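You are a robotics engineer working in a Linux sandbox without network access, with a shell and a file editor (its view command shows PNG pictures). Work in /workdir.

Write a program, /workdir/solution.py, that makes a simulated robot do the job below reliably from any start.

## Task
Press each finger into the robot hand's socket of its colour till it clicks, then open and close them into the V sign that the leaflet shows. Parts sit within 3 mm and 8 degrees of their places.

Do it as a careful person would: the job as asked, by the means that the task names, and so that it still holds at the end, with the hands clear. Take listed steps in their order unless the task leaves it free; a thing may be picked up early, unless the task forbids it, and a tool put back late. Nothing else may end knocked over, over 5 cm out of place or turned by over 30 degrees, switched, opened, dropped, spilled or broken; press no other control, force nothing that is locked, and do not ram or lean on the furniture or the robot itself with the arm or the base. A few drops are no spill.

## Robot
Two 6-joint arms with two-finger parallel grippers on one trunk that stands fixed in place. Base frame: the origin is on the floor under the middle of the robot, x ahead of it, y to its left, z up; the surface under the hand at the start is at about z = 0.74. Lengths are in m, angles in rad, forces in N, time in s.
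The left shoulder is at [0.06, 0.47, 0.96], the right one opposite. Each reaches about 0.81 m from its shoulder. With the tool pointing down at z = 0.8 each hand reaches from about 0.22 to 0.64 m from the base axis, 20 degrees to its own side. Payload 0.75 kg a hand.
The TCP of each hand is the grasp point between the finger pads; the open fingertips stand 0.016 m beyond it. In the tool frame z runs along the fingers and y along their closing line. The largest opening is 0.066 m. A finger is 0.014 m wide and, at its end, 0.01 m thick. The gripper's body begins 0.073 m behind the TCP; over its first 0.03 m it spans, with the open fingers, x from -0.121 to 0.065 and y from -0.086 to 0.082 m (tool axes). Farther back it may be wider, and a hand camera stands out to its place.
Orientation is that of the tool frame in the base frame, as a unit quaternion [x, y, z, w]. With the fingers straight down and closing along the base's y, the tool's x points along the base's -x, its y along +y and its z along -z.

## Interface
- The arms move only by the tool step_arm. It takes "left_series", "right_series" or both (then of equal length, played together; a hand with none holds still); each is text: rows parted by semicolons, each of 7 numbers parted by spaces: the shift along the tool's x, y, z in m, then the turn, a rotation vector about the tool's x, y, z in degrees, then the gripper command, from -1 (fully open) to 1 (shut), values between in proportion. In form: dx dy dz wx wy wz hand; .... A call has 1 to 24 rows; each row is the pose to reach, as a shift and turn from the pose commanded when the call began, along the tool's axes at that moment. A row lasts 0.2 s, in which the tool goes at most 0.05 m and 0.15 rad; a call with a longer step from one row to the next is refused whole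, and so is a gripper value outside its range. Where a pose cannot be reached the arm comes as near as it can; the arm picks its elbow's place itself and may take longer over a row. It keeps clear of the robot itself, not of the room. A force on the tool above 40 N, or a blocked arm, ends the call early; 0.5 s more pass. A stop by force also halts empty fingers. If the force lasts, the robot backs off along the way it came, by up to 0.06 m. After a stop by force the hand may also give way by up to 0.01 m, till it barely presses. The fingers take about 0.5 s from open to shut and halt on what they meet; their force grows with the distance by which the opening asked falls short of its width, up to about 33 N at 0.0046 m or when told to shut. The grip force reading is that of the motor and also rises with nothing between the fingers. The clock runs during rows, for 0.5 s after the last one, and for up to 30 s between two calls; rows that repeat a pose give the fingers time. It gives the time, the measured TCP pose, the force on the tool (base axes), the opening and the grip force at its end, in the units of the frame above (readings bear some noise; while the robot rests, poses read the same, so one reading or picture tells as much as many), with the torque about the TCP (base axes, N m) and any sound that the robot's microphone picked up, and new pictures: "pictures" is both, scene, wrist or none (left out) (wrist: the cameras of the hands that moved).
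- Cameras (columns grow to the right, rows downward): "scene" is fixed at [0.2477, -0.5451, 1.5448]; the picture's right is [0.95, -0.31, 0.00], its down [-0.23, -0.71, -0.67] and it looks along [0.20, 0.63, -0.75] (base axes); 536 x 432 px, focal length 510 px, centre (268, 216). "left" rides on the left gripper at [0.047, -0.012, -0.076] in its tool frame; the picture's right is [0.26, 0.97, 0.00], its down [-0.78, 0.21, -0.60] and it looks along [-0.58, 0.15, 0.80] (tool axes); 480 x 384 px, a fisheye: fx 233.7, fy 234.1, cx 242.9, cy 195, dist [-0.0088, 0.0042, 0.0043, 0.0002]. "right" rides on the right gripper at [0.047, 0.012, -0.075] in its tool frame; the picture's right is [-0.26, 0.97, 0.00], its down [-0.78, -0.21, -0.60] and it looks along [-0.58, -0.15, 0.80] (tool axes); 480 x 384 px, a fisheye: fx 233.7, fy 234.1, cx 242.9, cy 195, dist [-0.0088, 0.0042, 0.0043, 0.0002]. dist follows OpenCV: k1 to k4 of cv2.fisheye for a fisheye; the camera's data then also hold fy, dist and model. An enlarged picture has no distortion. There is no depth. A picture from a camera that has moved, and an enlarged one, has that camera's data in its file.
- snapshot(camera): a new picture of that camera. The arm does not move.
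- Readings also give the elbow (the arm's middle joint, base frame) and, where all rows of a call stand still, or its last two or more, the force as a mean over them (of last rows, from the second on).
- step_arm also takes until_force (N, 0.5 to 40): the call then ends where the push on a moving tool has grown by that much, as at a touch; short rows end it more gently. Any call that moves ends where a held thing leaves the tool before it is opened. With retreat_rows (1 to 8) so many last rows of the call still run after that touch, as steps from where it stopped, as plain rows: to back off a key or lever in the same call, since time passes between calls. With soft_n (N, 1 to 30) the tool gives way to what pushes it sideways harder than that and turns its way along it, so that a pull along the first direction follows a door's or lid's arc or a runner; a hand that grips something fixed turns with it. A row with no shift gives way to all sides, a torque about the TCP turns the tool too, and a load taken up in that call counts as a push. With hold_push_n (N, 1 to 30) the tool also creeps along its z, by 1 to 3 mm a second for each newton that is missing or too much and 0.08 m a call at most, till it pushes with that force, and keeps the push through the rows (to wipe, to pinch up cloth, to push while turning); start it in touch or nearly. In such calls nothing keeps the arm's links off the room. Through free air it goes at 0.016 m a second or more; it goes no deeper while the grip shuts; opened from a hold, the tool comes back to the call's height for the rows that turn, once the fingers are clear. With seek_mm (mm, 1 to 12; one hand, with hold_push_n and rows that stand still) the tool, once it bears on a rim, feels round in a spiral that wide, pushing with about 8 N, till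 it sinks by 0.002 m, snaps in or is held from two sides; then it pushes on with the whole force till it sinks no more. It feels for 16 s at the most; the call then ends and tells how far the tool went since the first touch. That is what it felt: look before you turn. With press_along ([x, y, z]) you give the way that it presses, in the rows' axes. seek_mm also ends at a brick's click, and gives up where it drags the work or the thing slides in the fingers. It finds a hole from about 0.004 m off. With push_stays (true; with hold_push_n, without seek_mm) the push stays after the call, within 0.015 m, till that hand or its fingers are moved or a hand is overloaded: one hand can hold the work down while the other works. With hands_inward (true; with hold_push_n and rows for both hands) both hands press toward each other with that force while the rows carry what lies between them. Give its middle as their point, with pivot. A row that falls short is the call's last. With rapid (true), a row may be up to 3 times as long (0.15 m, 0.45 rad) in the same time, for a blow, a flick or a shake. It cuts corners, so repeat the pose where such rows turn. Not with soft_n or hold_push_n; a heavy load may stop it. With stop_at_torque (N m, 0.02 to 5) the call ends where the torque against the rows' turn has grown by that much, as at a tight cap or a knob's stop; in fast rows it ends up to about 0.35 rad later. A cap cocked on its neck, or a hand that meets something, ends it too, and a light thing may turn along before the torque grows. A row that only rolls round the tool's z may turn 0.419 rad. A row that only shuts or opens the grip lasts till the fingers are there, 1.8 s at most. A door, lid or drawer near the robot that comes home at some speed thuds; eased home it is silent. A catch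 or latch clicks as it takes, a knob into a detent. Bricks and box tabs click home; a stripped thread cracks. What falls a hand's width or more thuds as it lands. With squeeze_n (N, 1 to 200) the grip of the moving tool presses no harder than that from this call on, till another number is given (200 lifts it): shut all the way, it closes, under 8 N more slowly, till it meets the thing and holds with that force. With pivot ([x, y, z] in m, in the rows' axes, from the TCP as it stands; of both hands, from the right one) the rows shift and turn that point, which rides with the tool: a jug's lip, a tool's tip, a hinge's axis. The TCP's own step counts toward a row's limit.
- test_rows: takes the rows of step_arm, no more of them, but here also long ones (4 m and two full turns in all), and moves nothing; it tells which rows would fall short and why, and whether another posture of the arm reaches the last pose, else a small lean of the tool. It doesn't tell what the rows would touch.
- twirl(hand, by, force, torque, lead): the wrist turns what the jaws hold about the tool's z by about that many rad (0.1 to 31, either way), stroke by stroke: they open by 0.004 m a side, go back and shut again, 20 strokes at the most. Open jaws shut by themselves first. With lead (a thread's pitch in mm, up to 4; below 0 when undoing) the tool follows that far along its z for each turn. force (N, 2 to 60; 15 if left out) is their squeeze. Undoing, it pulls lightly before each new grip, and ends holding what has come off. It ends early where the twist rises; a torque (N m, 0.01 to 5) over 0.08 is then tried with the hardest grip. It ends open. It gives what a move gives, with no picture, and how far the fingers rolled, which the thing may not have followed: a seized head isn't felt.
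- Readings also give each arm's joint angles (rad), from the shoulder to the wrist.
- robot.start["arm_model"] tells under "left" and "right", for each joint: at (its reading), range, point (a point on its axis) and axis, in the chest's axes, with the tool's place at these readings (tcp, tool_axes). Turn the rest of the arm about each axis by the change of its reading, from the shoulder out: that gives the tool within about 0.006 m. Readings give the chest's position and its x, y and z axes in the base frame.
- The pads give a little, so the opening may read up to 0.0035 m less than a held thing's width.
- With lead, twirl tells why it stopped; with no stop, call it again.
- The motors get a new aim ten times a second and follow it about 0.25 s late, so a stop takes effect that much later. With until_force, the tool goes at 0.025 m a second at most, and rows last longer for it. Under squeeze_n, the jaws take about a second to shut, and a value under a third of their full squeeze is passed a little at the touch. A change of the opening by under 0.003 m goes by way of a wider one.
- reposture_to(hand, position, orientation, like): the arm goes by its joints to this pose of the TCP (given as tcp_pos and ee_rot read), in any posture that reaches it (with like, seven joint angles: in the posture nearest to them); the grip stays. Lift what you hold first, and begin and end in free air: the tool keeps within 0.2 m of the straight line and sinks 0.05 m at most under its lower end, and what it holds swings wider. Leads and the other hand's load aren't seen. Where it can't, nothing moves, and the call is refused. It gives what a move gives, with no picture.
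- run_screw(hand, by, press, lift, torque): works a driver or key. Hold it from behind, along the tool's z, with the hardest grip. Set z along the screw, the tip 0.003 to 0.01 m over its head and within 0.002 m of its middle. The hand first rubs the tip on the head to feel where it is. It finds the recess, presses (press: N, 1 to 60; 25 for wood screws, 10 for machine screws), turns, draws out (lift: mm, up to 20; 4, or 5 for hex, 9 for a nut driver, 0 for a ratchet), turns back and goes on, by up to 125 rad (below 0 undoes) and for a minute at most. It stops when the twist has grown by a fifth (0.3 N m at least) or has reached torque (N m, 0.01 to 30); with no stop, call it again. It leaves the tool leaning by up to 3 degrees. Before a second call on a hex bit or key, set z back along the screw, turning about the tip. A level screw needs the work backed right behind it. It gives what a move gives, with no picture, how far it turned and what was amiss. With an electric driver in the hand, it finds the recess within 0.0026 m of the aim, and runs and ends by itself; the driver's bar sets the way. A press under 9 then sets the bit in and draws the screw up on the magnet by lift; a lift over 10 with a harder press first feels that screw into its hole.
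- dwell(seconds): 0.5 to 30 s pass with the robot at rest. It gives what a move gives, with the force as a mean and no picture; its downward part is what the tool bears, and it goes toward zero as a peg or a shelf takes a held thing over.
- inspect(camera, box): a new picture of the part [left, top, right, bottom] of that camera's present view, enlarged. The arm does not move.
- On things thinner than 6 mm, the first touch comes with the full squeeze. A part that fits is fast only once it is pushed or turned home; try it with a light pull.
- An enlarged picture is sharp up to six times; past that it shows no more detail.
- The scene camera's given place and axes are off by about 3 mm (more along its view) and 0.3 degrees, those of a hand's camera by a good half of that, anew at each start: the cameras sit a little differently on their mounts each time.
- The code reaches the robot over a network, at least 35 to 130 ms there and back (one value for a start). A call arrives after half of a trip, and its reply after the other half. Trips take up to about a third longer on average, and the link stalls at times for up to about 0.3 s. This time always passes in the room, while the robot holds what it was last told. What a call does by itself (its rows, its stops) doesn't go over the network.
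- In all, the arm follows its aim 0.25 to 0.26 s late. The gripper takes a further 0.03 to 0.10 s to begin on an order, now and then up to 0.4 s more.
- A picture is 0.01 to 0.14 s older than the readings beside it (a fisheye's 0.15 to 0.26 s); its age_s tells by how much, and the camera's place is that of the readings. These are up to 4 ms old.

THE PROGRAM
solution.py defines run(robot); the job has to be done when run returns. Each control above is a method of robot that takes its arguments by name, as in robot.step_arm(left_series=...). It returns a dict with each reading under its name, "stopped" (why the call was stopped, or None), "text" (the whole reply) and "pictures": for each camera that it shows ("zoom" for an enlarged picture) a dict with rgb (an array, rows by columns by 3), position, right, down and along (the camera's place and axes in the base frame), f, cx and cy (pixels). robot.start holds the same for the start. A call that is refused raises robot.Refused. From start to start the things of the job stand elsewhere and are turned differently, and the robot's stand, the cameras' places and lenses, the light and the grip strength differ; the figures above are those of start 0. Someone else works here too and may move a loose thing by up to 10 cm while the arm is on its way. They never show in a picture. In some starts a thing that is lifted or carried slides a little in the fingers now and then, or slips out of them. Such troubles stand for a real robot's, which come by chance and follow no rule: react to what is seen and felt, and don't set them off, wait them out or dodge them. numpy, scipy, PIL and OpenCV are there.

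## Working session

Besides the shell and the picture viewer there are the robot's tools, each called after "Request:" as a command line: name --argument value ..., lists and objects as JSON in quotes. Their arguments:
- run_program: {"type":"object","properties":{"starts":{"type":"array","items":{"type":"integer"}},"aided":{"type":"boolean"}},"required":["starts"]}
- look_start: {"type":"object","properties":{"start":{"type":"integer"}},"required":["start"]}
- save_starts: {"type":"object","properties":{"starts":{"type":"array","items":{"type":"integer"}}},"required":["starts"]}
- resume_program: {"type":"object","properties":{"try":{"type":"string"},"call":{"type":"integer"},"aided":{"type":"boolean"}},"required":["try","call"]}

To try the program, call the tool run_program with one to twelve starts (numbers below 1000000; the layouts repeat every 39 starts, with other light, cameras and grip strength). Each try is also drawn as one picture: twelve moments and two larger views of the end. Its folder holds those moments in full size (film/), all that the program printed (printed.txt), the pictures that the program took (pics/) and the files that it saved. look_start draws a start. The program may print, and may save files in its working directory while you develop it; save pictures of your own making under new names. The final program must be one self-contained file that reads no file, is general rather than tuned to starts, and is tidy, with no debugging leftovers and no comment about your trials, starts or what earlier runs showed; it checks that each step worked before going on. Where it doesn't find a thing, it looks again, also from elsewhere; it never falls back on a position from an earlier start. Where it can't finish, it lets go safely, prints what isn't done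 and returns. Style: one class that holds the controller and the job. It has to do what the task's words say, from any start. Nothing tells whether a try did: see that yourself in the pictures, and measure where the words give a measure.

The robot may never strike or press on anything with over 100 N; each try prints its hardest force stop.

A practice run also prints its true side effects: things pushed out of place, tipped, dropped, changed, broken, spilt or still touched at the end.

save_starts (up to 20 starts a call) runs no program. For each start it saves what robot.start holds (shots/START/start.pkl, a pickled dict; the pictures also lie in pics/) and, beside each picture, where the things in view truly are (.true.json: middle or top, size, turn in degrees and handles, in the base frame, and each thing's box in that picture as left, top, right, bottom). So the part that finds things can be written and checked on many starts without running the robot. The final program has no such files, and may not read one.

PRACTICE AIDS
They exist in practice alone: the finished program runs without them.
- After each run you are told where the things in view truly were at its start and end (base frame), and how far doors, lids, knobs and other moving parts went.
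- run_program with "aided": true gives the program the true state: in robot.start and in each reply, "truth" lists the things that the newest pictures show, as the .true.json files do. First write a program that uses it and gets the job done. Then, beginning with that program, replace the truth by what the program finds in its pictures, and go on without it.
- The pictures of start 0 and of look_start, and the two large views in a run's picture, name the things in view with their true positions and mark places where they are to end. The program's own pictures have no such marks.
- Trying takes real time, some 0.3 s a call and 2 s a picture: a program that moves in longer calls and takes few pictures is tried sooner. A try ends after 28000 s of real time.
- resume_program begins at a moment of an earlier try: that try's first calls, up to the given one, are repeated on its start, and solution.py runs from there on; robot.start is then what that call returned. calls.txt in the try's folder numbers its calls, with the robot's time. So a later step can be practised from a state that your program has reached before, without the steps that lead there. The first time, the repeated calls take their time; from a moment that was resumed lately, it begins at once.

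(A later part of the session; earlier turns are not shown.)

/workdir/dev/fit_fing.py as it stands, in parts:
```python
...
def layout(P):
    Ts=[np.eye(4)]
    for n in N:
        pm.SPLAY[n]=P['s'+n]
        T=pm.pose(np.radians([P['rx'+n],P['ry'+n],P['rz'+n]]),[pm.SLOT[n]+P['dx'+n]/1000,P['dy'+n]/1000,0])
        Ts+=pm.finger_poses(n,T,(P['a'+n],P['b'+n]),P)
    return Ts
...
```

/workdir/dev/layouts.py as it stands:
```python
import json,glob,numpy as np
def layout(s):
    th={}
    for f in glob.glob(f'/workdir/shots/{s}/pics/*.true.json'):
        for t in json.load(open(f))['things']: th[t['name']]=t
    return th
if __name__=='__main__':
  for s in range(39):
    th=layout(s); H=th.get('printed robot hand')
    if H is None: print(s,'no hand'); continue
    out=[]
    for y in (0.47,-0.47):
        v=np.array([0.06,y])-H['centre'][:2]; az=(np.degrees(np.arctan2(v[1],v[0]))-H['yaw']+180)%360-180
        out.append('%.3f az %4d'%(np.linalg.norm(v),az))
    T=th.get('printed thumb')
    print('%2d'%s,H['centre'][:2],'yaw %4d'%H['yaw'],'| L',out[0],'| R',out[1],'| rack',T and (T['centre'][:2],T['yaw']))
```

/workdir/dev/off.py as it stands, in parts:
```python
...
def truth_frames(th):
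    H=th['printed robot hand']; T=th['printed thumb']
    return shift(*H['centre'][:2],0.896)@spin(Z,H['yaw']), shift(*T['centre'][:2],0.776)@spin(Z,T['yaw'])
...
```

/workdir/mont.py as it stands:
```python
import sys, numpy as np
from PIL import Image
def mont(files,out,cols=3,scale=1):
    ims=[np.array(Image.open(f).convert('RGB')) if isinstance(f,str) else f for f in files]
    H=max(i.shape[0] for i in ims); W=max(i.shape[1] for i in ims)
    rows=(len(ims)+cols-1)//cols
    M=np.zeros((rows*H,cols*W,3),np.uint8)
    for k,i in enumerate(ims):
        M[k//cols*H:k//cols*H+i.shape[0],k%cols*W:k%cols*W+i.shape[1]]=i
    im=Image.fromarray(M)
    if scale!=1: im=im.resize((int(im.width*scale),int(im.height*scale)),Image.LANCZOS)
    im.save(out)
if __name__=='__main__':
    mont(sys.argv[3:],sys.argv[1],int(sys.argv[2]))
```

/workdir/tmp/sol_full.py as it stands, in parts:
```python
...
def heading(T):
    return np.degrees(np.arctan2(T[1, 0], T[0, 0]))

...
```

```bash
cd /workdir; cat src/p_plan2.py src/q_moves.py src/r_look.py src/r_survey.py
```

```text
    def hold_for(self, place):
        """The best way to hold the hand's palm and move it to a place, or None."""
        options, here = {}, self.frames["hand"]
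        choices = palm_grips(all(f.on != "hand" for f in self.fingers.values()))
        for self.frames["hand"] in place, between(here, place, 0.5), here:
            for side in set(SIDES) - {f.on for f in self.fingers.values()}:
                for option in self.rate(side, choices, lambda grip: [(T, AJAR) for T in backed(self.frames["hand"] @ grip.T, 0, 40)],
                                        self.obstacles(near=["hand"])):
                    options.setdefault((side, id(option.grip)), []).append(option)
        return min((max(found, key=lambda o: o.total) for found in options.values() if len(found) == 3),
                   key=lambda o: o.total, default=None)

    def rehearsal(self, order):
        """What is left of the job with this order of fingers: (planner, usual cost, finger, all fingers' states before)."""
        fingers, steps = dict(self.fingers), []
        for name in order:
            if name not in self.clicked:
                steps.append((self.route, 6.5, name, fingers))
                fingers = {**fingers, name: SimpleNamespace(on="hand", T=FINGERS[name].socket, bends=fingers[name].bends)}
        for name in SIGN:
            while np.abs(fingers[name].bends - SIGN[name]).max() > LIMIT:
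                steps.append((self.stroke_plan, 3, name, fingers))
                bends = strokes(name, fingers[name].bends)[0].goal
                fingers = {**fingers, name: SimpleNamespace(on="hand", T=FINGERS[name].socket, bends=bends)}
        return steps

    def other_places(self):
        """Free places for the hand near where it stands, each with a cost for taking it there."""
        here, places = self.frames["hand"], []
        in_the_way = np.concatenate([self.room[:-1], moved(self.frames["holder"], HOLDER_BOXES, 15)])
        for distance, way, turn in itertools.product((0, 0.036, 0.09, 0.14, 0.19), range(0, 360, 45), (0, -13, 13, -24, 24, -50, 50)):
            T = shift(*distance * spin(Z, way)[:3, 0]) @ here @ spin(Z, turn)
            away, turned = apart(here @ self.way_home, T)
            if (distance or turn and not way) and min(0.37, here[0, 3]) <= T[0, 3] and all(
                    clearance(moved(between(here, T, t), HAND_BOXES), in_the_way) > min(clearance(moved(here, HAND_BOXES), in_the_way), 0) - MM
                    for t in (0.3, 0.6, 1)):
                places.append((2.5 + distance / 0.06 + abs(turn) / 40 + 6 * (away > 0.04 or turned > 26 * DEG), T))
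        return sorted(places, key=lambda place: place[0])

    def foresee(self):
        """The place for the hand and the order of the fingers with which the arms get through the job most easily."""
        def excess(steps, total, known):
            def key(step):
                return step[2], *((f.on, *f.bends) for f in step[3].values())

            for step in sorted(steps, key=lambda step: -stumbles.get(key(step), 0)):
                planner, usual, name, self.fingers = step
                if key(step) not in known:
                    plan = planner(name, usual + best.total - cost)
                    known[key(step)] = max(plan.total - usual, 0) if plan else np.inf
                    stumbles[key(step)] = 0.7 * stumbles.get(key(step), 0) + min(known[key(step)], 3)
                total += known[key(step)]
                if total >= best.total:
                    break
            return total

        here, fingers, stumbles = self.frames["hand"], self.fingers, {}
        orders = [sorted(order, key=lambda name: fingers[name].on not in SIDES) for order in ORDERS]
        rehearsals = [self.rehearsal(order) for order in orders]
        best = SimpleNamespace(total=HOPELESS, place=here, order=orders[0])
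        for cost, place in [(0, here)] + self.other_places():
            self.frames["hand"], self.fingers, known = here, fingers, {}
            if cost + 3.5 < best.total and (place is here or self.hold_for(place)):
                self.frames["hand"] = place
                for order, steps in zip(orders, rehearsals):
                    total = excess(steps, cost, known) if cost + 1.5 < best.total else np.inf
                    if total < best.total:
                        best = SimpleNamespace(total=total, place=place, order=order)
                        log('   better %.1f'%total, pr(inv(here)@place), (place-here)[:2,3].round(2), order[0],order[3], ' '.join('%s %.1f'%(k[0][:2],v) for k,v in known.items() if v>0.2))
        self.frames["hand"], self.fingers = here, fingers
        return best

    # ------------------------------------------------------------ moving

    def send(self, side, aims, **options):
        """Sends an arm's motors through these joint aims, one a row."""
        arm, grip = self.arms[side], np.clip(1 - 2 * self.opening[side] / WIDE, -1, 1)
        aimed = {s: self.joints(s) + self.lead[s] for s in SIDES}
        first, *poses = [links(arm, aim - self.belief[BELIEF[side]])[-1] for aim in (aimed[side], *aims)]
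        rows = [(*D[:3, 3], *turn_of(D) / DEG, grip) for D in inv(first) @ np.array(poses)]
        series = "; ".join(" ".join("%.5f" % value for value in row) for row in rows)
        self.now, self.busy = self.robot.step_arm(**{side + "_series": series}, **options), side
        short = self.now["stopped"] or "out of reach" in self.now["text"]
        aimed[side] = self.joints(side) if short else aims[-1]
        self.lead = {s: aimed[s] - self.joints(s) for s in SIDES}
        self.heard += [line for line in self.now["text"].splitlines() if line.startswith("heard")]
        if short:
            raise Setback("the %s arm %s" % (side, "met something" if self.now["stopped"] else "fell short"))

    def follow(self, side, path, **options):
        """Takes an arm along a path of joint angles, with its aim ahead by what friction and sag hold back."""
        arm = self.arms[side]
        for i in range(0, len(path), 20):
            at, aims = self.joints(side), []
            lead = self.lead[side] = np.clip(self.lead[side], *dead_band(arm, at))
            for joints in path[i:i + 20]:
                lead, at = np.clip(lead + 8 * (joints - at), *dead_band(arm, joints)), joints
                aims.append(joints + lead)
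            self.send(side, aims + aims[-1:], **options)
            self.lead[side] = lead

    def go(self, side, poses, step=12 * MM, tolerance=None, **options):
        """Moves the tool in straight lines through these poses, and tries again till it is within a tolerance of the last."""
        for _ in range(4 if tolerance else 1):
            path = [between(A, B, t) for A, B in zip([self.tool(side), *poses], poses)
                    for n in [1 + int(max(np.array(apart(A, B)) / (step, 4 * step)))] for t in np.arange(1, n + 1) / n]
            joints = posture(self.arms[side], np.array([self.tool(side), *path]))
            if np.abs(np.diff(joints, axis=0)).max() > 0.6 or np.isinf(strain(self.arms[side], joints[-1], spare=0)):
                raise Setback("the %s arm can't reach" % side)
            self.follow(side, joints[1:], **options)
            poses = poses[-1:]
            if tolerance and apart(self.tool(side), poses[0])[0] < tolerance:
                break

    def jaws_to(self, side, opening, squeeze=200):
        self.opening[side] = opening
        self.send(side, [self.joints(side) + self.lead[side]] * 2, squeeze_n=squeeze)

    def way_out(self, side, T, carried, obstacles):
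        """Tool poses that lead from T to open space, mostly backward and up."""
        def gap(P):
            joints = posture(arm, P)
            return clearance(arm_boxes(arm, joints, carried), obstacles) if np.isfinite(strain(arm, joints, 0.06)) else -np.inf

        arm, way = self.arms[side], []
        back = -T[:3, 2]
        moves = [10 * MM * unit(ahead + aside) for ahead in (back, Z) for aside in (0, X, -X, Y, -Y, Z)] + [-10 * MM * X]
        while gap(T) < ROOMY and len(way) < 16:
            T = max((shift(*move) @ T for move in moves), key=lambda P: gap(P) + 0.15 * (P - T)[:3, 3] @ (back + Z))
            way.append(T)
        return way

    def travel(self, side, T):
        """Takes an arm through open space to a pose, on a short way that keeps well clear."""
        def crowding(joints):
            gap = clearance(arm_boxes(arm, joints, carried), obstacles, 0.06)
            return 3 * (1 - gap / 0.06) ** 2 if gap > least and links(arm, joints)[-1][0, 3] > nearest else np.inf

        arm, carried = self.arms[side], self.carried(side)
        obstacles = np.concatenate([self.obstacles(), self.arm_room(OTHER[side], 20)])
        poses = np.array([self.tool(side), T])
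        ends = posture(arm, poses)
        least = min(ROOMY, *(clearance(arm_boxes(arm, end, carried), obstacles) for end in ends)) - 4 * MM
        for nearest in min(0.32, *poses[:, 0, 3]) - np.array([0.01, 0.04, 0.08]):
            stops = list(ends)
            for size in np.linspace(0.02, 0.3, 600):
                shares = self.chance.choice([0, 1, self.chance.random()]) + size * self.chance.normal(0, 0.5, 6)
                aside = size * (self.chance.normal(0, 0.5, 3) + Z * self.chance.random())
                joints = posture(arm, shift(*aside) @ links(arm, ends[0] + shares * (ends[1] - ends[0]))[-1])
                if np.isfinite(strain(arm, joints, 0.06)) and np.isfinite(crowding(joints)):
                    stops.append(joints)
            path = best_way(np.array(stops), crowding)
            if path is not None:
                return self.follow(side, path)
        self.shunned.append((side, ends[1]))
        raise Setback("no free way for the %s arm" % side)

    def withdraw(self, side):
        """Takes an arm from close to things out into open space."""
        obstacles = np.concatenate([self.obstacles(gap=0), self.arm_room(OTHER[side], 0)])
        way = self.way_out(side, self.tool(side), self.carried(side), obstacles)
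        if way:
            self.go(side, way, 20 * MM)

    def park(self, side):
        if apart(self.tool(side), PARKED[side])[0] > 0.03:
            self.travel(side, PARKED[side])

    # ------------------------------------------------------------ looking

    def close_up(self, side, focus, radius=0.09):
        """An enlarged picture from an arm's camera of what lies within a radius of a point."""
        lens = self.lenses[side]
        point = carry(inv(self.frame(side) @ self.mounts[side]), focus)
        half = np.clip(radius * lens["f"] / np.linalg.norm(point), 45, 1400 * radius)
        middle = np.clip(project(lens, point), half, np.array(lens["rgb"].shape[1::-1]) - half)
        box = [float(round(value)) for value in (*(middle - half), *(middle + half))]
        return {**self.robot.inspect(camera=side, box=box)["pictures"]["zoom"], "eye": side}

    def shown(self, frames, fingers):
        """(body, pose) pairs of the stands among these frames, and of these fingers."""
        pairs = [(STANDS[name].body, T) for name, T in frames.items() if name in STANDS]
        for name, f in fingers.items():
            pairs += zip(FINGERS[name].bodies, segments(name, frames[f.on] @ f.T, f.bends))
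        return pairs

    def arm_shapes(self, side, tool):
        """(body, pose) pairs of an arm whose tool is seen at this pose, jaws first."""
        shoulder, elbow = links(self.arms[side], self.joints(side))[:2]
        return jaws(tool, self.now[side + "_grip_width"]) + [(WRIST, tool), (LINK, shoulder), (LINK, elbow)]

    def match(self, pictures, focus, loose, search=False):
        """Fits the loose frames and fingers to the pictures, turning them about the focus.

        loose tells for each how far it may be off: in degrees, in mm and, for a finger, in degrees at its hinges.
        For a finger these may differ from axis to axis of what bears it.
        """
        def state(x):
            frames, fingers = dict(before), dict(inside)
            for name in sorted(loose, key=FINGERS.__contains__):
                turn, slide, bends = np.split(x[slots[name]:][:len(spreads[name])] * spreads[name], [3, 6])
                f = fingers.get(name)
                pivot = carry(inv(before[f.on]), focus) if f else focus
                nudge = pose(turn * DEG, pivot + slide * MM) @ shift(*-pivot)
                if f:
                    fingers[name] = SimpleNamespace(on=f.on, T=nudge @ f.T, bends=f.bends + bends)
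                else:
                    frames[name] = nudge @ before[name]
            return frames, fingers

        def build(eye, x):
            frames, fingers = state(x)
            camera = inv(frames[eye] @ self.mounts[eye])
            return [(thing, camera @ T) for thing, T in self.shown({name: frames[name] for name in wanted}, fingers)]

        def blockers(eye, x):
            frames = state(x)[0]
            things = [pair for side in SIDES for pair in self.arm_shapes(side, frames[side])[:2 if side == eye else None]]
            things += self.shown({side: frames[side] for side in SIDES}, held)
            return [(thing, inv(frames[eye] @ self.mounts[eye]) @ T) for thing, T in things]

        before = {name: self.frame(name) for name in self.frames}
        inside = {name: f for name, f in self.fingers.items() if name in loose or f.on in loose}
        held = {name: f for name, f in self.fingers.items() if name not in inside and f.on in SIDES}
        wanted = [name for name in before if name in loose or any(f.on == name for f in inside.values())]
        spreads = {name: np.concatenate([np.ones(3) * turn, np.ones(3) * slide, *(np.resize(b, len(inside[name].bends)) for b in bend)])
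                   for name, (turn, slide, *bend) in loose.items()}
        slots = dict(zip(spreads, np.cumsum([0, *map(len, spreads.values())])))
        views = [SimpleNamespace(picture=picture, size=sum(map(len, spreads.values())), build=functools.partial(build, picture["eye"]),
                                 blockers=functools.partial(blockers, picture["eye"])) for picture in pictures]
        result = fit(views, search)
        result.views, result.spread, (result.frames, result.fingers) = views, np.concatenate([*spreads.values()]), state(result.x)
        owners = np.array([name for name in wanted if name in STANDS] + [name for name in inside for _ in FINGERS[name].bodies])
        result.shares = {name: (result.found @ (owners[result.link] == name) + 40) / (result.weight @ (owners[result.link] == name) + 60)
                         for name in set(owners)}
        return result

    def adopt(self, result):
        for name, f in result.fingers.items():
            self.fingers[name] = SimpleNamespace(on=f.on, T=f.T, bends=np.clip(f.bends, 0, 95))
        self.frames.update({name: T @ inv(self.tool(name)) if name in SIDES else T for name, T in result.frames.items()})

    def look(self, eyes, focus, loose, search=False):
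        """Corrects the loose frames and fingers by pictures from these cameras; searches wider if they match poorly."""
        pictures = [self.close_up(eye, focus) for eye in eyes]
        result = self.match(pictures, focus, loose, search)
        if result.share < CLEAR:
            wider = self.match(pictures, focus, {name: [2.5 * np.array(s) for s in spread] for name, spread in loose.items()}, True)
            result = wider if wider.score > 1.08 * result.score else result
        if result.share < FOUND:
            raise Setback("the %s camera doesn't find the %s" % (eyes[0], " and ".join(loose)))
        self.adopt(result)
        return result

    def watch(self, side, points, preference):
        """Takes an empty arm to where it sees these points on the hand. Tells whether there is such a place."""
        other, focus = OTHER[side], points.mean(0)
        blockers = self.shown({name: self.frame(name) for name in self.frames}, self.fingers) + self.arm_shapes(other, self.frame(other))
        self.jaws_to(side, WIDE)
        T = self.vantage(side, points, blockers, preference)
        if T is None:
            return False
        self.travel(side, T)
        try:
            self.look([side], focus, {side: (3, 10), "hand": (0, 0)}, search=True)
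        except Setback:
            return False
        return True

    # ------------------------------------------------------------ finding the stands

    def middle(self, name):
        return carry(self.frames[name], -Z * STANDS[name].height / 2)

    def recognise(self, side, name, anew=False):
        """Takes a close look at a stand, which may be turned half round from what is believed. Tells whether it is there."""
        T, focus, results = self.frames[name], self.middle(name), []
        picture = self.close_up(side, focus, 0.135)
        for turn in (0, 180):
            self.frames[name] = T @ spin(Z, turn)
            results.append(self.match([picture], focus, {name: (4, 12)}, True))
        best = max(results, key=lambda result: result.score)
        if best.share > SURE:
            if anew or best is results[1]:
                self.believe(name, best.frames[name], 40, 10)
            self.adopt(best)
            self.learn(side, name, focus)
        self.level()
        return best.share > SURE

    def search(self, side, name):
        """Searches all that an arm's camera now sees for a stand. Tells whether it is there."""
        picture = {**self.robot.snapshot(camera=side)["pictures"][side], "eye": side}
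        camera, height = self.frame(side) @ self.mounts[side], STANDS[name].height
        things = self.shown({name: np.eye(4)}, {finger: f for finger, f in self.fingers.items() if f.on == name})
        spots = np.array(list(itertools.product(np.arange(0.25, 0.7, 0.1), np.arange(-0.4, 0.41, 0.1), [TABLE + height])))
        places = [shift(*spot) @ spin(Z, turn) for spot in spots[in_view(picture, camera, spots - Z * height / 2, [])]
                  for turn in range(0, 360, 15)]
        for self.frames[name] in sweep(picture, camera, things, places, 25):
            result = self.match([picture], self.middle(name), {name: (4, 10)}, True)
            self.frames[name] = result.frames[name]
            if result.share > 0.5 and result.score > 10 and self.recognise(side, name, anew=True):
                return True
        self.level()
        return False

    def locate(self, name):
        """Finds a stand: from where the nearer arm is, else from one lookout after another."""
        sides = SIDES if self.frames[name][1, 3] > 0 else SIDES[::-1]
        if self.search(sides[0], name):
            return
        for side in sides:
            mirror = np.diag([1, 1 if side == "left" else -1, 1, 1])
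            self.park(OTHER[side])
            for lookout in LOOKOUTS:
                self.travel(side, mirror @ lookout @ mirror)
                if self.search(side, name):
                    return
        raise Setback("the %s is nowhere to be seen" % name)

    def revisit(self, side, name):
        """Takes an arm to a good view of a stand. Tells whether it is still there."""
        self.park(OTHER[side])
        points = carry(self.frames[name], STANDS[name].body.point[::40])
        T = self.vantage(side, points, [], lambda rays: 3 * np.abs(rays[:, 2] + 0.75), 0.28, 45)
        if T is not None:
            self.travel(side, T)
        return T is not None and self.recognise(side, name)

    def find(self, name):
        """Makes sure of a stand's place, and searches for it if it has gone."""
        if not self.revisit(SIDES[int(self.frames[name][1, 3] < 0)], name):
            self.locate(name)
            self.fence_in()

    def survey(self):
        """Finds both stands and lets each arm see both, which also shows how far its joints read wrong."""
        for side in SIDES:
            self.jaws_to(side, WIDE)
        for name in STANDS:
            self.locate(name)
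        self.fence_in()
        self.revisit("left", "holder")
        self.revisit("right", "hand")
```

```bash
cd /workdir; cat src/s_fetch.py src/t_pose.py src/u_run.py; cat solution.py; cat dev/aid.py; cat dev/off.py; cat tmp/t21.py; cat tmp/ed.py bak.sh
```

```text
    # ------------------------------------------------------------ from the holder into the hand

    def come_near(self, side, anchor, poses, focus):
        """Brings the tool from afar to the last of these poses and corrects their anchor frame on the way.

        The poses and the focus, which the camera is to watch, are given in the anchor's frame.
        """
        obstacles = np.concatenate([self.obstacles(), self.arm_room(OTHER[side], 0)])
        base = self.frame(anchor)
        way = [inv(base) @ T for T in self.way_out(side, base @ poses[0], self.carried(side), obstacles)[::-1]] + poses
        self.travel(side, base @ way[0])
        self.look([side], carry(base, focus), {anchor: (3, 7)}, search=True)
        if anchor in STANDS:
            self.learn(side, anchor, carry(base, focus))
        for leg in way[:-len(poses)], poses:
            if leg:
                self.go(side, [self.frame(anchor) @ T for T in leg])
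                self.look([side], carry(self.frame(anchor), focus), {anchor: (1, 2)})

    def home_in(self, side, target, focus, loose, tolerance):
        """Moves to target() and looks again, till the tool is within a tolerance of what the picture then asks for."""
        for _ in range(4):
            self.go(side, [target()], 6 * MM, tolerance)
            self.look([side], focus, loose)
            if apart(self.tool(side), target())[0] < 1.5 * tolerance:
                return

    def take(self, name, side, grip):
        """Closes an arm's jaws on a finger."""
        anchor = self.fingers[name].on
        self.jaws_to(side, OPEN)
        T = self.fingers[name].T @ grip.T
        self.come_near(side, anchor, backed(T, 26), T[:3, 3])
        focus, loose = carry(self.frame(anchor), T[:3, 3]), {anchor: (1, 2), name: (2, 0.7, 3)}
        self.look([side], focus, loose)
        for back in (18, 0):
            self.home_in(side, lambda: backed(self.place_of(name) @ grip.T, back)[0], focus, loose, 1.0 * MM)
        self.jaws_to(side, SHUT)
        if not 14 * MM < self.now[side + "_grip_width"] < 20 * MM:
            raise Setback("the grip on the %s finger failed" % name)
        f = self.fingers[name]
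        f.on, f.T = side, inv(self.tool(side)) @ self.place_of(name)

    def check_hold(self, name):
        side = self.fingers[name].on
        if self.now[side + "_grip_width"] < 12 * MM:
            raise Setback("the %s finger slipped out" % name)
        self.look([side], self.tool(side)[:3, 3], {name: SLIPPED}, search=True)

    def let_go(self, side, opening=OPEN):
        self.jaws_to(side, opening)
        self.go(side, backed(self.tool(side), 26))
        self.withdraw(side)
        self.level()

    def pick(self, name, option):
        side = option.side
        self.park(OTHER[side])
        self.take(name, side, option.grip)
        self.go(side, [shift(z=26 * MM) @ self.tool(side)], 6 * MM)
        self.withdraw(side)
        self.level()
        self.check_hold(name)

    def pass_on(self, name, plan):
        giver, taker = plan.start.side, plan.next.side
        self.park(taker)
        self.travel(giver, plan.meeting.T @ plan.start.grip.T)
        self.check_hold(name)
        self.take(name, taker, plan.next.grip)
        self.let_go(giver)
        self.check_hold(name)

    def set_in(self, name):
        """Lowers a held finger into its socket and presses it home, with the other arm's camera watching from the side."""
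        def above(height):
            return self.frames["hand"] @ socket @ shift(z=height * MM) @ inv(self.fingers[name].T)

        def look():
            self.look(eyes, focus, loose)
            *aside, height = carry(self.offset(name), -14 * MM * Z) / MM
            return np.hypot(*aside), height + 14

        side, socket = self.fingers[name].on, FINGERS[name].socket
        self.park(OTHER[side])
        self.come_near(side, "hand", [inv(self.frames["hand"]) @ above(40)], socket[:3, 3])
        seat = self.frames["hand"] @ socket
        eyes, focus, loose = [side], carry(seat, 10 * MM * Z), {"hand": (1, 2), name: GRIPPED}
        self.check_hold(name)
        look()
        self.go(side, [above(28)], 3 * MM)
        look()
        gap = carry(seat, np.array(list(itertools.product((-4, 4), (-4, 4), (0, 7, 14, 21)))) * MM)
        if self.watch(OTHER[side], gap, lambda rays: 2 * (1 - np.abs(rays @ seat[:3, 0]))):
            eyes, loose = [side, OTHER[side]], {**loose, OTHER[side]: (0.5, 1.5)}
        heights = []
        for _ in range(16):
            aside, height = look()
            heights.append(height)
            if height < 7 or self.heard:
                return self.press(name, look)
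            if len(heights) > 2 and np.ptp(heights[-3:]) < 1.5 and height < 15:
                break
            if height > 19:
                height = max(height - 10, (height + 14) / 2)
            elif height > 13 and aside > 1.2:
                height = height - 1 if height > 16 else 21
            else:
                height = max(height - 6, 4)
            self.go(side, [above(height)], 3 * MM, 1.2 * MM if height > 15 else None)
        raise Setback("the %s finger doesn't go into its socket" % name)

    def offset(self, name):
        """A finger's pose relative to its seat."""
        return inv(self.frames["hand"] @ FINGERS[name].socket) @ self.place_of(name)

    def press(self, name, look):
        """Presses a held finger down its socket till it clicks."""
        side, arm = self.fingers[name].on, self.arms[self.fingers[name].on]
        for _ in range(11):
            if self.heard or self.now[side + "_force"][2] > 24:
                break
            aim = links(arm, self.joints(side) + self.lead[side])[-1]
            self.send(side, [posture(arm, shift(*-down * MM * self.frames["hand"][:3, 2]) @ aim) for down in (1.5, 3, 3)])
        look()
        if not self.heard:
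            raise Setback("the %s finger didn't click" % name)

    def release(self, name):
        """Leaves a held finger in its socket."""
        f = self.fingers[name]
        side, arm, at = f.on, self.arms[f.on], self.joints(f.on)
        self.send(side, [at + np.mean(dead_band(arm, at), 0)] * 2)
        f.on, f.T = "hand", inv(self.frames["hand"]) @ self.place_of(name)
        self.let_go(side)
        self.clicked.add(name) if any("snap" in sound for sound in self.heard) else None
        if name in self.clicked:
            f.T = FINGERS[name].socket

    def fetch(self, name):
        """Takes a finger from wherever it is into its socket."""
        for _ in range(6):
            plan = self.route(name)
            if plan is None:
                break
            if self.fingers[name].on not in SIDES:
                self.pick(name, plan.start)
            elif plan.next:
                self.pass_on(name, plan)
            else:
                self.heard.clear()
                self.set_in(name)
                return self.release(name)
        raise NoWay("no way to set the %s finger in" % name)

    # ------------------------------------------------------------ making the sign

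    def stroke(self, name, plan):
        """Makes a stroke on a seated finger, in short steps with a look after each."""
        def look():
            self.look([side], self.tool(side)[:3, 3], loose)
            return self.fingers[name].bends

        def clear_of(angles):
            return [self.frames["hand"] @ T[i] for T in stand_off(family, angles)]

        side, family, i, loose = plan.side, plan.family, plan.index, {"hand": (1, 2), name: SEATED}
        self.park(OTHER[side])
        self.jaws_to(side, plan.opening)
        bends = self.fingers[name].bends
        self.come_near(side, "hand", [stand_off(family, bends)[1][i]], family.at(bends)[i][:3, 3])
        self.go(side, [between(*clear_of(look()), 0.5)])
        look()
        self.home_in(side, lambda: clear_of(self.fingers[name].bends)[0], self.tool(side)[:3, 3], loose, 1.0 * MM)
        aim = bends = self.fingers[name].bends
        if not family.away:
            self.jaws_to(side, SHUT, squeeze=20 if family.firm[i] else 4)
        left = abs(family.levers @ (family.goal - bends))
        change, lost, wound = (family.goal - bends) / left, 0.0, 0.0
        loose[name] = (0, 0, np.where(np.arange(len(bends)) < family.part, 5, 0.3))
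        while left > 0.8 * MM and lost < 8 * MM and np.abs(family.goal - bends)[family.levers > 0].max() > 3:
            step, hand = np.clip(0.55 * (left - wound) + 0.5 * MM, MM, 9 * MM), self.frames["hand"]
            if family.firm[i] or step < 5 * MM:
                aim, hand = bends, self.tool(side) @ inv(family.at(bends)[i])
            self.go(side, [hand @ family.at(aim + share * step * change)[i] for share in (1 / 3, 2 / 3, 1)], 4 * MM)
            aim, self.fingers[name].bends = aim + step * change, np.clip(bends + step * change, 0, 95)
            bends, before = look(), left
            left = family.levers @ (family.goal - bends) * np.sign(family.levers @ change)
            lag = step - (before - left)
            lost, wound = lost + lag, max(wound / 2 + lag, 0)
            log('      reach %.1f done %.1f of %.1f'%(step*1000,lost*1000,left*1000))
        self.jaws_to(side, plan.opening)
        ends = clear_of(bends)
        self.go(side, [shift(*(self.tool(side) - self.frames["hand"] @ family.at(bends)[i])[:3, 3]) @ T for T in ends], 6 * MM)
        look()
        self.withdraw(side)
        self.level()

    def amiss(self, name):
        """By how many degrees a finger's worst hinge differs from the sign."""
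        return np.abs(self.fingers[name].bends - SIGN[name]).max()

    def pose_finger(self, name):
        for _ in range(10):
            plan = self.stroke_plan(name) if self.amiss(name) > SLACK else None
            if plan is None:
                break
            self.stroke(name, plan)
        if self.amiss(name) > LIMIT:
            raise NoWay("no way to bring the %s finger into the sign" % name)

    def review(self):
        """Measures, from two sides if it can, each seated finger's hinges and how deep it sits."""
        seated = {name: self.fingers[name] for name in FINGERS if name in self.clicked}
        points = np.vstack([carry(T, thing.point[::60]) for thing, T in self.shown({"hand": self.frames["hand"]}, seated)[1:]])
        across = self.frames["hand"][:3, 0]
        for side in SIDES:
            self.park(side)
        eyes = [side for side in SIDES if self.watch(side, points, lambda rays: 4 * np.abs(np.abs(rays @ across) - 0.8))]
        if not eyes:
            raise Setback("no view of the sign")
        loose = {"hand": (1, 2), **{side: (0.5, 1.5) for side in eyes[1:]}, **{name: (0, (0, 0, 0.5), 3) for name in seated}}
        result = self.look(eyes, points.mean(0), loose)
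        for name in seated:
            if result.shares[name] < 0.25 or self.offset(name)[2, 3] > 3 * MM:
                self.clicked.remove(name)
            else:
                self.fingers[name].T = FINGERS[name].socket
        self.level()

    # ------------------------------------------------------------ the whole job

    def move_hand(self, place):
        """Slides the hand by its palm to another place. A grip from above takes some of its weight."""
        option, here = self.hold_for(place), self.frames["hand"]
        side, grip = option.side, option.grip
        self.park(OTHER[side])
        self.jaws_to(side, AJAR)
        self.come_near(side, "hand", backed(grip.T, 40), grip.T[:3, 3])
        for back in (30, 0):
            self.home_in(side, lambda: backed(self.frames["hand"] @ grip.T, back)[0], carry(here, grip.T[:3, 3]), {"hand": (1, 2)}, 1.2 * MM)
        self.jaws_to(side, SHUT)
        if not 21 * MM < self.now[side + "_grip_width"] < 30 * MM:
            raise Setback("the grip on the hand failed")
        here, start = self.upright("hand", self.belief), self.tool(side)
        self.go(side, [shift(z=4 * MM * grip.above) @ start], 2 * MM)
        try:
            self.go(side, [between(here, place, t) @ inv(here) @ start for t in (0.25, 0.5, 0.75, 1)], 5 * MM)
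        finally:
            self.believe("hand", self.tool(side) @ inv(start) @ here, 8, 4)
            self.way_home = inv(self.frames["hand"]) @ here @ self.way_home
        self.let_go(side, AJAR)
        self.find("hand")

    def free(self, side):
        """Takes an arm out of whatever it was doing; it keeps hold only of a loose finger."""
        name, width = self.load(side), self.now[side + "_grip_width"]
        if name and np.linalg.norm(self.offset(name)[:3, 3]) < 22 * MM:
            self.go(side, [shift(z=26 * MM) @ self.tool(side)], 6 * MM)
        if not name and self.opening[side] == SHUT and width > 5 * MM:
            self.let_go(side, OPEN if width < 21 * MM else AJAR)
        self.withdraw(side)

    def regroup(self):
        """Frees both arms and finds out afresh where things are."""
        for side in sorted(SIDES, key=lambda side: side != self.busy):
            self.free(side)
        self.level()
        for name in STANDS:
            self.find(name)

    def undone(self):
        return ["the %s finger isn't %s" % (name, "as the sign shows it" if name in self.clicked else "in its socket")
                for name in FINGERS if name not in self.clicked or self.amiss(name) > LIMIT]

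    def work(self):
        """Does what is left of the job. A step is left out only if no place for the hand allows them all."""
        def attempt(step, names):
            for name in names:
                try:
                    step(name)
                except NoWay:
                    if plan.total < HOPELESS:
                        raise

        plan = self.foresee()
        log('foresee', plan.total, plan.order, pr(inv(self.frames['hand'])@plan.place))
        if plan.place is not self.frames["hand"]:
            self.move_hand(plan.place)
        attempt(self.fetch, [name for name in plan.order if name not in self.clicked])
        for _ in range(2):
            attempt(self.pose_finger, [name for name in SIGN if name in self.clicked])
            self.review()
            if max(map(self.amiss, SIGN)) < SLACK + 1:
                break
        if self.undone() and plan.total < HOPELESS:
            raise Setback(self.undone()[0])

    def run(self):
        for _ in range(8):
            try:
                self.regroup() if self.ground else self.survey()
                self.work()
                break
            except Setback as trouble:
                print("Setback:", trouble)
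                log('SETBACK', trouble)
                self.shunned.append((self.busy, self.joints(self.busy)))
        for side in SIDES:
            try:
                self.free(side)
                self.park(side)
            except Setback as trouble:
                print("Setback:", trouble)
        print("Not done: " + "; ".join(self.undone()) if self.undone() else "The hand shows the V sign.")
import sys; sys.path.insert(0,'/workdir/dev')
from aid import *
def run(robot):
    j=Dev(Spy(robot))
    try: j.run()
    except Exception as e:
        log(traceback.format_exc()); print(repr(e))
    j.dump()
"dev wrapper: tracing, overlays, truth"
import glob as _g, sys, os, pickle, time, traceback, linecache
sys.path.insert(0,'/workdir/dev'); sys.path.insert(0,'/workdir')
_src=''.join(open(f).read() for f in sorted(_g.glob('/workdir/src/*.py')))
linecache.cache['SOL']=(len(_src),None,_src.splitlines(True),'SOL')
exec(compile(_src,'SOL','exec'))
np.set_printoptions(precision=4, suppress=True, linewidth=250)
def pr(T): return '(%s mm, %s deg)'%(np.round(T[:3,3]*1000,1),np.round(np.degrees(turn_of(T)),1))
def overlay(pic,scene,blockers=(),scale=1.25):
    e=visible_edges(pic,scene,blockers,most=3000); im=cv2.resize(pic['rgb'],None,fx=scale,fy=scale,interpolation=cv2.INTER_CUBIC)
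    for p,n,c,r in zip(e.pixel,e.normal,e.channel,e.rise):
        q=(p+0.5)*scale-0.5; t=np.array([n[1],-n[0]])*1.2
        col=(0,255,255) if c!=WHITE else ((255,0,255) if r==0 else (0,255,0))
        cv2.line(im,tuple(np.round((q-t)*16).astype(int)),tuple(np.round((q+t)*16).astype(int)),col,1,cv2.LINE_AA,4)
    return im
def tilt(T): return int(round(np.degrees(np.arccos(np.clip(-T[2,2],-1,1)))))
def stilt(g):
    z=g.T[:3,2]; return int(round(np.degrees(np.arctan2(z[1] if abs(g.T[0,1])>0.7 else -z[0],-z[2]))))
def gs(o): return o.side[0].upper()+'held' if not hasattr(o.grip,'kind') else '%s%s%d%s%d'%(o.side[0].upper(),o.grip.kind[0],o.grip.part,'x' if o.grip.sideways else 'y',stilt(o.grip))
def ps(p):
    if p is None: return 'NONE'
    out=gs(p.start); n=p.next
    while n is not None: out+='>'+gs(n); n=getattr(n,'next',None)
    return '%.1f %s'%(p.total,out)
def ss(j,o):
    if not o: return 'NONE'
    T=inv(j.frames['hand'])@o.poses[5]; z=-T[:3,2]
    return '%.1f %s t%d@%d%s %s%d %s'%(o.total,o.side[0].upper(),tilt(T),np.degrees(np.arctan2(z[1],z[0])),{SHUT:'s',OPEN:'',WIDE:'w'}[o.opening],'push' if o.family.away else 'pinch'+'yx'[int(abs(T[0,1])>0.7)],o.family.part,','.join('%d'%x for x in o.family.goal))
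WORD=dict(blue='little finger',red='index finger',green='ring finger',yellow='long finger',orange='thumb')
LOG=open('trace.txt','w') if os.getcwd()!='/workdir' else sys.stdout
def log(*a): print(*a,file=LOG,flush=True)
class Spy:
    "counts calls, keeps truth"
    def __init__(s,robot):
        s.r=robot; s.start=robot.start; s.Refused=getattr(robot,'Refused',Exception); s.n=0; s.truth={}; s.note(robot.start)
    def note(s,r):
        for t in r.get('truth',[]) or []: s.truth[t['name']]=t
    def __getattr__(s,name):
        def f(**k):
            r=getattr(s.r,name)(**k); s.n+=1; s.note(r)
            extra=[l[:230] for l in r['text'].split('\n') if not l.startswith(('left_','right_','clock','chest','truth','right joints','left joints','stops so')) and 'f, cx and cy' not in l and l.strip()]
            if name=='step_arm':
                h='left' if 'left_series' in k else 'right'
                log('  #%d t=%.0f %s rows %d p'%(s.n,r['clock'],h[0].upper(),k[h+'_series'].count(';')+1),np.array(r[h+'_tcp_pos']),'F',r[h+'_force'],'w %.1f'%(r[h+'_grip_width']*1000),'ff',r[h+'_finger_force'],*extra)
            elif extra: log('  #%d'%s.n,name,*extra)
            return r
        return f
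def traced(cls,names):
    for n in names:
        def wrap(n=n,f=getattr(cls,n)):
            def g(s,*a,**k):
                log('>',n,*[x for x in a if isinstance(x,(str,int,float))],'[call %d]'%s.robot.n); s.dump(); return f(s,*a,**k)
            return g
        if hasattr(cls,n): setattr(cls,n,wrap())
class Dev(Job):
    nov=0
    def dump(s):
        if os.getcwd()=='/workdir': return
        d={k:v for k,v in s.__dict__.items() if k!='robot'}; d['now']={k:v for k,v in s.now.items() if k not in('pictures','truth')}
        d['lenses']={k:{**{a:b for a,b in p.items() if a!='gradients'},'rgb':np.zeros(p['rgb'].shape[:2]+(0,))} for k,p in s.lenses.items()}
        f='st%04d.pkl'%s.robot.n
        if not os.path.exists(f): pickle.dump((d,s.robot.truth),open(f,'wb'))
    def match(s,pictures,focus,loose,search=False):
        s.nov+=1
        pickle.dump(dict(pictures=[{**{k:v for k,v in p.items() if k!='gradients'},'rgb':cv2.imencode('.jpg',p['rgb'],[1,96,cv2.IMWRITE_JPEG_SAMPLING_FACTOR,cv2.IMWRITE_JPEG_SAMPLING_FACTOR_444])[1]} for p in pictures],focus=focus,loose=loose,search=search,frames=s.frames,fingers=s.fingers,now={k:v for k,v in s.now.items() if k not in('pictures','truth')},truth=s.robot.truth,opening=s.opening,belief=s.belief,mounts=s.mounts,arms=s.arms),open('lk%03d.pkl'%s.nov,'wb'))
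        t=time.time(); r=Job.match(s,pictures,focus,loose,search)
        cv2.imwrite('ov%03d.jpg'%s.nov,show(r)[...,::-1],[cv2.IMWRITE_JPEG_QUALITY,88])
        log('  ov%03d'%s.nov,''.join(p['eye'][0].upper() for p in pictures),'+'.join(loose),'S'*search,'share %.2f n %d'%(r.share,r.found.sum()),*['%s %.2f'%(n[:3],r.shares[n]) for n in loose if n in FINGERS],'x',' '.join('%.1f'%v for v in (r.x*r.spread)[r.spread>0]),'| err',' '.join('%.1f'%v for v in (r.error*r.spread)[r.spread>0]),'%.1fs'%(time.time()-t))
        return r
    def look(s,eyes,focus,loose,search=False):
        r=Job.look(s,eyes,focus,loose,search); side=eyes[0]
        for n in loose:
            if n in STANDS and 'printed robot hand' in s.robot.truth:
                t=s.robot.truth['printed robot hand' if n=='hand' else 'finger holder']; T=shift(*t['centre'][:2],TABLE+STANDS[n].height)@spin(Z,t['yaw'])@shift(y=-0.008*(n=='holder'))
                E=inv(s.tool(side))@T@inv(s.frames[n])@s.tool(side)
                if search and side not in loose: log('       toolerr',side,pr(E),'q',s.joints(side).round(2))
            if n in FINGERS:
                t=[s.robot.truth.get(WORD[n]+x,{}).get('now') for x in(' link',' tip')]
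                log('      ',n,s.fingers[n].on,'bends',s.fingers[n].bends.round(1),'true',t,*(['seat',pr(s.offset(n)),'peg',(carry(s.offset(n),-14*MM*Z)/MM).round(1),'T',s.true_off(n)] if 'hand' in loose and s.fingers[n].on in SIDES else []))
        return r
    def true_off(s,n):
        H,t=s.robot.truth['printed robot hand'],s.robot.truth.get(WORD[n]+(' link' if n!='orange' else ' tip'))
        return t and ((carry(inv(shift(*H['centre'][:2],0.896)@spin(Z,H['yaw'])@FINGERS[n].socket),t['pivot'])-18*MM*Z)/MM).round(0)
    def learn(s,side,name,focus):
        Job.learn(s,side,name,focus); log('       learnt',side,(s.belief[BELIEF[side]]/DEG).round(1),name,(s.belief[BELIEF[name]]/[MM,MM,DEG]).round(1),'true',[(t['centre'][:2],t['yaw']) for t in [s.robot.truth.get('printed robot hand' if name=='hand' else 'finger holder')] if t])
    def follow(s,side,path,**k):
        q0=s.joints(side); Job.follow(s,side,path,**k); pickle.dump((side,q0,np.array(path),s.joints(side),s.robot.n),open('follows.pkl','ab'))
    def send(s,side,aims,**k):
        q0,l0=s.joints(side),s.lead[side].copy()
        try: Job.send(s,side,aims,**k)
        finally: pickle.dump((side,q0,l0,np.array(aims),s.joints(side),s.now[side+'_force'],s.robot.n,k),open('sends.pkl','ab'))
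    def route(s,name,*a):
        t=time.time(); p=Job.route(s,name,*a); a or log('plan',name,ps(p),'%.0fs'%(time.time()-t)); return p
    def stroke_plan(s,name,*a):
        t=time.time(); p=Job.stroke_plan(s,name,*a); a or log('plan',name,s.fingers[name].bends.round(0),ss(s,p),'%.0fs'%(time.time()-t)); return p
    def from_truth(s):
        for side in SIDES:
            s.send(side,[s.joints(side)])
        th=s.robot.truth
        if 'printed robot hand' not in th or 'printed thumb' not in th: s.robot.snapshot(camera='scene')
        H=th['printed robot hand']; T=th['printed thumb']
        s.believe('hand',shift(*H['centre'][:2],0.896)@spin(Z,H['yaw']),4,1.5); s.believe('holder',shift(*T['centre'][:2],0.776)@spin(Z,T['yaw']),4,1.5)
        log('mounts',[pr(inv(s.reading(h))@s.reading(h)@s.mounts[h]) for h in SIDES])
        for n,f in FINGERS.items():
            c=n in('blue','yellow')
            s.fingers[n]=SimpleNamespace(on='holder',T=f.slot@spin(X,3*c),bends=np.full(len(f.lengths),85.*c))
        s.fence_in()
traced(Dev,['travel','withdraw','park','come_near','home_in','take','check_hold','let_go','pick','pass_on','set_in','press','release','stroke','pose_finger','watch','recognise','search','locate','revisit','regroup','move_hand','foresee','review'])

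def replay(run,n):
    import glob
    d=pickle.load(open(sorted(glob.glob('/workdir/runs/%s*/lk%03d.pkl'%(run,n)))[0],'rb'))
    for p in d['pictures']:
        if p['rgb'].ndim<3: p['rgb']=cv2.imdecode(p['rgb'],1)
    j=Job.__new__(Job); j.frames,j.fingers,j.now,j.opening=d['frames'],d['fingers'],d['now'],d['opening']; j.belief,j.mounts,j.arms=d['belief'],d['mounts'],d['arms']
    return j,SimpleNamespace(**d)
def show(r):
    ims=[overlay(v.picture,v.build(r.x),v.blockers(r.x)) for v in r.views]; h=max(i.shape[0] for i in ims)
    return np.hstack([np.pad(i,((0,h-len(i)),(0,0),(0,0))) for i in ims])
def restore(run,n,robot=None):
    import glob
    d,truth=pickle.load(open(sorted(glob.glob('/workdir/runs/%s*/st%04d.pkl'%(run,n)))[0],'rb'))
    j=Dev.__new__(Dev); j.__dict__.update(d); j.robot=Spy(robot) if robot else SimpleNamespace(); j.robot.n=n; j.robot.truth={**truth,**getattr(j.robot,'truth',{})}; j.nov=0
    return j
"offline world from truth"
import sys; sys.path.insert(0,'/workdir/dev')
from aid import *
from layouts import layout
from mont import mont
def truth_frames(th):
    H=th['printed robot hand']; T=th['printed thumb']
    return shift(*H['centre'][:2],0.896)@spin(Z,H['yaw']), shift(*T['centre'][:2],0.776)@spin(Z,T['yaw'])
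def world(s,cls=Job):
    j=cls(SimpleNamespace(start=pickle.load(open(f'/workdir/shots/{s}/start.pkl','rb')),n=0))
    for n,T in zip(STANDS,truth_frames(layout(s))): j.believe(n,T,4,1.5)
    for n,f in FINGERS.items():
        c=n in('blue','yellow')
        j.fingers[n]=SimpleNamespace(on='holder',T=f.slot@spin(X,3*c),bends=np.full(len(f.lengths),85.*c))
    j.fence_in(); return j
import sys; sys.path.insert(0,'/workdir/dev')
from off import *
import resource
for s in eval(sys.argv[1]):
    j=world(s); t=time.time(); print('start',s,flush=True)
    b=j.foresee(); print('=> %d total %.1f %.0fs mem %d'%(s,b.total,time.time()-t,resource.getrusage(0).ru_maxrss/1000),flush=True)
def sub(p,a,b):
    p='/workdir/src/'+p; s=open(p).read(); assert s.count(a)==1,(p,a,s.count(a)); open(p,'w').write(s.replace(a,b))
#!/bin/bash
cd /workdir; for f in src/*.py; do echo "#### $f"; cat $f; done > tmp/sol_full.py
```

```bash
cd /workdir; export OMP_NUM_THREADS=1 OPENBLAS_NUM_THREADS=1; cat > tmp/t30.py <<'E'
import sys; sys.path.insert(0,'/workdir/dev')
from off import *
for s in range(39):
    H,T=truth_frames(layout(s)); print(s,'hand',H[:2,3].round(3),round(heading(H)),' holder',T[:2,3].round(3),round(heading(T)))
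E
python tmp/t30.py; cat tmp/o1.txt tmp/o2.txt; ls runs | tail -30; du -sh runs; df -h /workdir | tail -1; free -m
```

```text
0 hand [0.438 0.141] -3  holder [ 0.475 -0.169] -56
1 hand [0.484 0.108] -66  holder [ 0.537 -0.15 ] -84
2 hand [0.438 0.132] 101  holder [ 0.503 -0.203] -51
3 hand [0.354 0.136] -18  holder [ 0.456 -0.167] -125
4 hand [ 0.308 -0.009] 90  holder [ 0.476 -0.199] -104
5 hand [0.413 0.133] 56  holder [ 0.435 -0.176] -98
6 hand [0.344 0.102] 111  holder [ 0.356 -0.215] -96
7 hand [0.39  0.074] -147  holder [ 0.368 -0.192] -86
8 hand [0.37  0.096] -31  holder [ 0.314 -0.193] -82
9 hand [0.469 0.207] -54  holder [ 0.442 -0.091] -57
10 hand [0.366 0.049] 97  holder [ 0.318 -0.2  ] -81
11 hand [0.305 0.201] 83  holder [ 0.425 -0.077] -86
12 hand [0.463 0.143] -166  holder [ 0.378 -0.068] -117
13 hand [0.495 0.115] 18  holder [ 0.395 -0.112] -94
14 hand [0.456 0.012] -35  holder [ 0.403 -0.256] -119
15 hand [0.562 0.018] 80  holder [ 0.332 -0.184] -90
16 hand [0.473 0.181] 103  holder [ 0.351 -0.081] -87
17 hand [0.516 0.181] 8  holder [ 0.543 -0.165] -67
18 hand [ 0.354 -0.066] 90  holder [ 0.474 -0.164] -99
19 hand [0.482 0.134] 129  holder [ 0.393 -0.104] -92
20 hand [0.4   0.079] -19  holder [ 0.343 -0.179] -66
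21 hand [0.436 0.13 ] -96  holder [ 0.467 -0.104] -77
22 hand [0.338 0.065] -27  holder [ 0.394 -0.189] -119
23 hand [0.437 0.122] -172  holder [ 0.344 -0.125] -84
24 hand [0.359 0.1  ] 84  holder [ 0.385 -0.114] -114
25 hand [0.347 0.121] 169  holder [ 0.423 -0.154] -98
26 hand [0.363 0.129] 10  holder [ 0.441 -0.166] -97
27 hand [0.391 0.064] -145  holder [ 0.504 -0.204] -89
28 hand [0.367 0.071] -32  holder [ 0.51  -0.261] -61
29 hand [0.434 0.047] -17  holder [ 0.384 -0.212] -104
30 hand [0.418 0.193] 26  holder [ 0.432 -0.165] -63
31 hand [0.446 0.124] 154  holder [ 0.487 -0.135] -103
32 hand [0.424 0.028] 37  holder [ 0.329 -0.266] -87
33 hand [0.439 0.223] 151  holder [ 0.451 -0.094] -112
34 hand [0.426 0.18 ] -109  holder [ 0.4  -0.17] -114
35 hand [0.399 0.103] -115  holder [ 0.446 -0.149] -78
36 hand [0.373 0.103] 174  holder [ 0.535 -0.151] -72
37 hand [0.511 0.199] -108  holder [ 0.426 -0.087] -114
38 hand [ 0.568 -0.089] 89  holder [ 0.347 -0.15 ] -80
0.4 0.04 -180 => 0.7 blR 0.7 21s
0.4 0.04 -150 => 3.8 yeR 2.3 blR 1.5 17s
0.4 0.04 -120 => 4.5 yeR 3.3 blR 1.2 16s
0.4 0.04 -90 => 0.2  15s
0.4 0.04 -60 => 0.1  18s
0.4 0.04 -30 => 0.7 reR 0.7 14s
0.4 0.04 0 => 11.0 or 2.0 orR 9.0 15s
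0.4 0.04 30 => 9.0 or 9.0 3s
0.4 0.04 60 => 8.6 or 3.0 gr 0.8 ye 2.7 ye 2.1 10s
0.4 0.04 90 => 11.5 gr 2.3 ye 9.0 12s
0.4 0.04 120 => 6.4 gr 0.2 ye 1.7 ye 0.4 orR 3.3 blR 0.7 36s
0.4 0.04 150 => 3.9 gr 0.2 orR 1.1 yeR 1.6 blR 0.8 36s
0.46 0.04 -180 => 1.1 gr 0.9 16s
0.46 0.04 -150 => 2.3 yeR 1.1 blR 1.2 14s
0.46 0.04 -120 => 0.2  14s
0.46 0.04 -90 => 0.4 or 0.4 15s
0.46 0.04 -60 => 0.9 reR 0.7 16s
0.46 0.04 -30 => 2.3 or 0.3 ye 0.9 reR 1.1 15s
0.46 0.04 0 => 10.6 or 1.6 orR 9.0 9s
0.46 0.04 30 => 9.0 or 9.0 1s
0.46 0.04 60 => 13.1 or 3.0 gr 1.1 ye 9.0 5s
0.46 0.04 90 => 13.9 gr 3.9 ye 0.9 ye 9.0 10s
0.46 0.04 120 => 8.7 gr 0.3 ye 3.3 ye 2.9 orR 2.0 24s
0.46 0.04 150 => 7.3 gr 1.1 gr 0.8 ye 0.7 orR 1.0 grR 0.6 yeR 2.0 blR 1.2 39s
0.4 0.13 -180 => 0.8 blR 0.6 26s
0.4 0.13 -150 => 3.3 yeR 2.8 blR 0.3 19s
0.4 0.13 -120 => 3.3 yeR 2.0 blR 1.3 15s
0.4 0.13 -90 => 1.1 grR 0.7 blR 0.3 20s
0.4 0.13 -60 => 1.4 or 0.4 reR 1.0 18s
0.4 0.13 -30 => 2.6 or 0.3 reR 2.2 32s
0.4 0.13 0 => 11.0 or 2.0 orR 9.0 14s
0.4 0.13 30 => 9.0 or 9.0 2s
0.4 0.13 60 => 12.7 or 3.1 gr 0.6 ye 9.0 14s
0.4 0.13 90 => 6.5 or 0.3 gr 0.6 ye 2.5 ye 0.3 orR 2.9 24s
0.4 0.13 120 => 4.0 gr 0.7 orR 2.7 grR 0.2 45s
0.4 0.13 150 => 6.7 orR 4.0 grR 1.6 blR 0.7 31s
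0.46 0.15 -180 => 0.2  21s
0.46 0.15 -150 => 0.9 yeR 0.9 21s
0.46 0.15 -120 => 3.3 yeR 0.8 blR 2.5 20s
0.46 0.15 -90 => 0.2  26s
0.46 0.15 -60 => 1.8 or 0.9 reR 0.9 28s
0.46 0.15 -30 => 5.0 or 1.2 reR 3.5 grR 0.3 26s
0.46 0.15 0 => 9.0 or 9.0 2s
0.46 0.15 30 => 9.0 or 9.0 2s
0.46 0.15 60 => 8.0 or 3.0 gr 2.4 ye 2.6 10s
0.46 0.15 90 => 10.7 gr 1.6 ye 9.0 16s
019_start3
020_start20
021_start1
021_start3
022_start1
023_start1
024_start1
024_start2
024_start20
024_start3
025_start3
026_start40
026_start41
026_start42
026_start46
026_start48
026_start53
026_start59
026_start61
026_start64
026_start65
026_start72
026_start74
027_start12
027_start38
027_start40
027_start52
027_start59
027_start63
028_start38
1.1G	runs
/dev/vda        252G  2.7G   79G   4% /
               total        used        free      shared  buff/cache   available
Mem:            3987         784        3071          13         367        3202
Swap:              0           0           0
```

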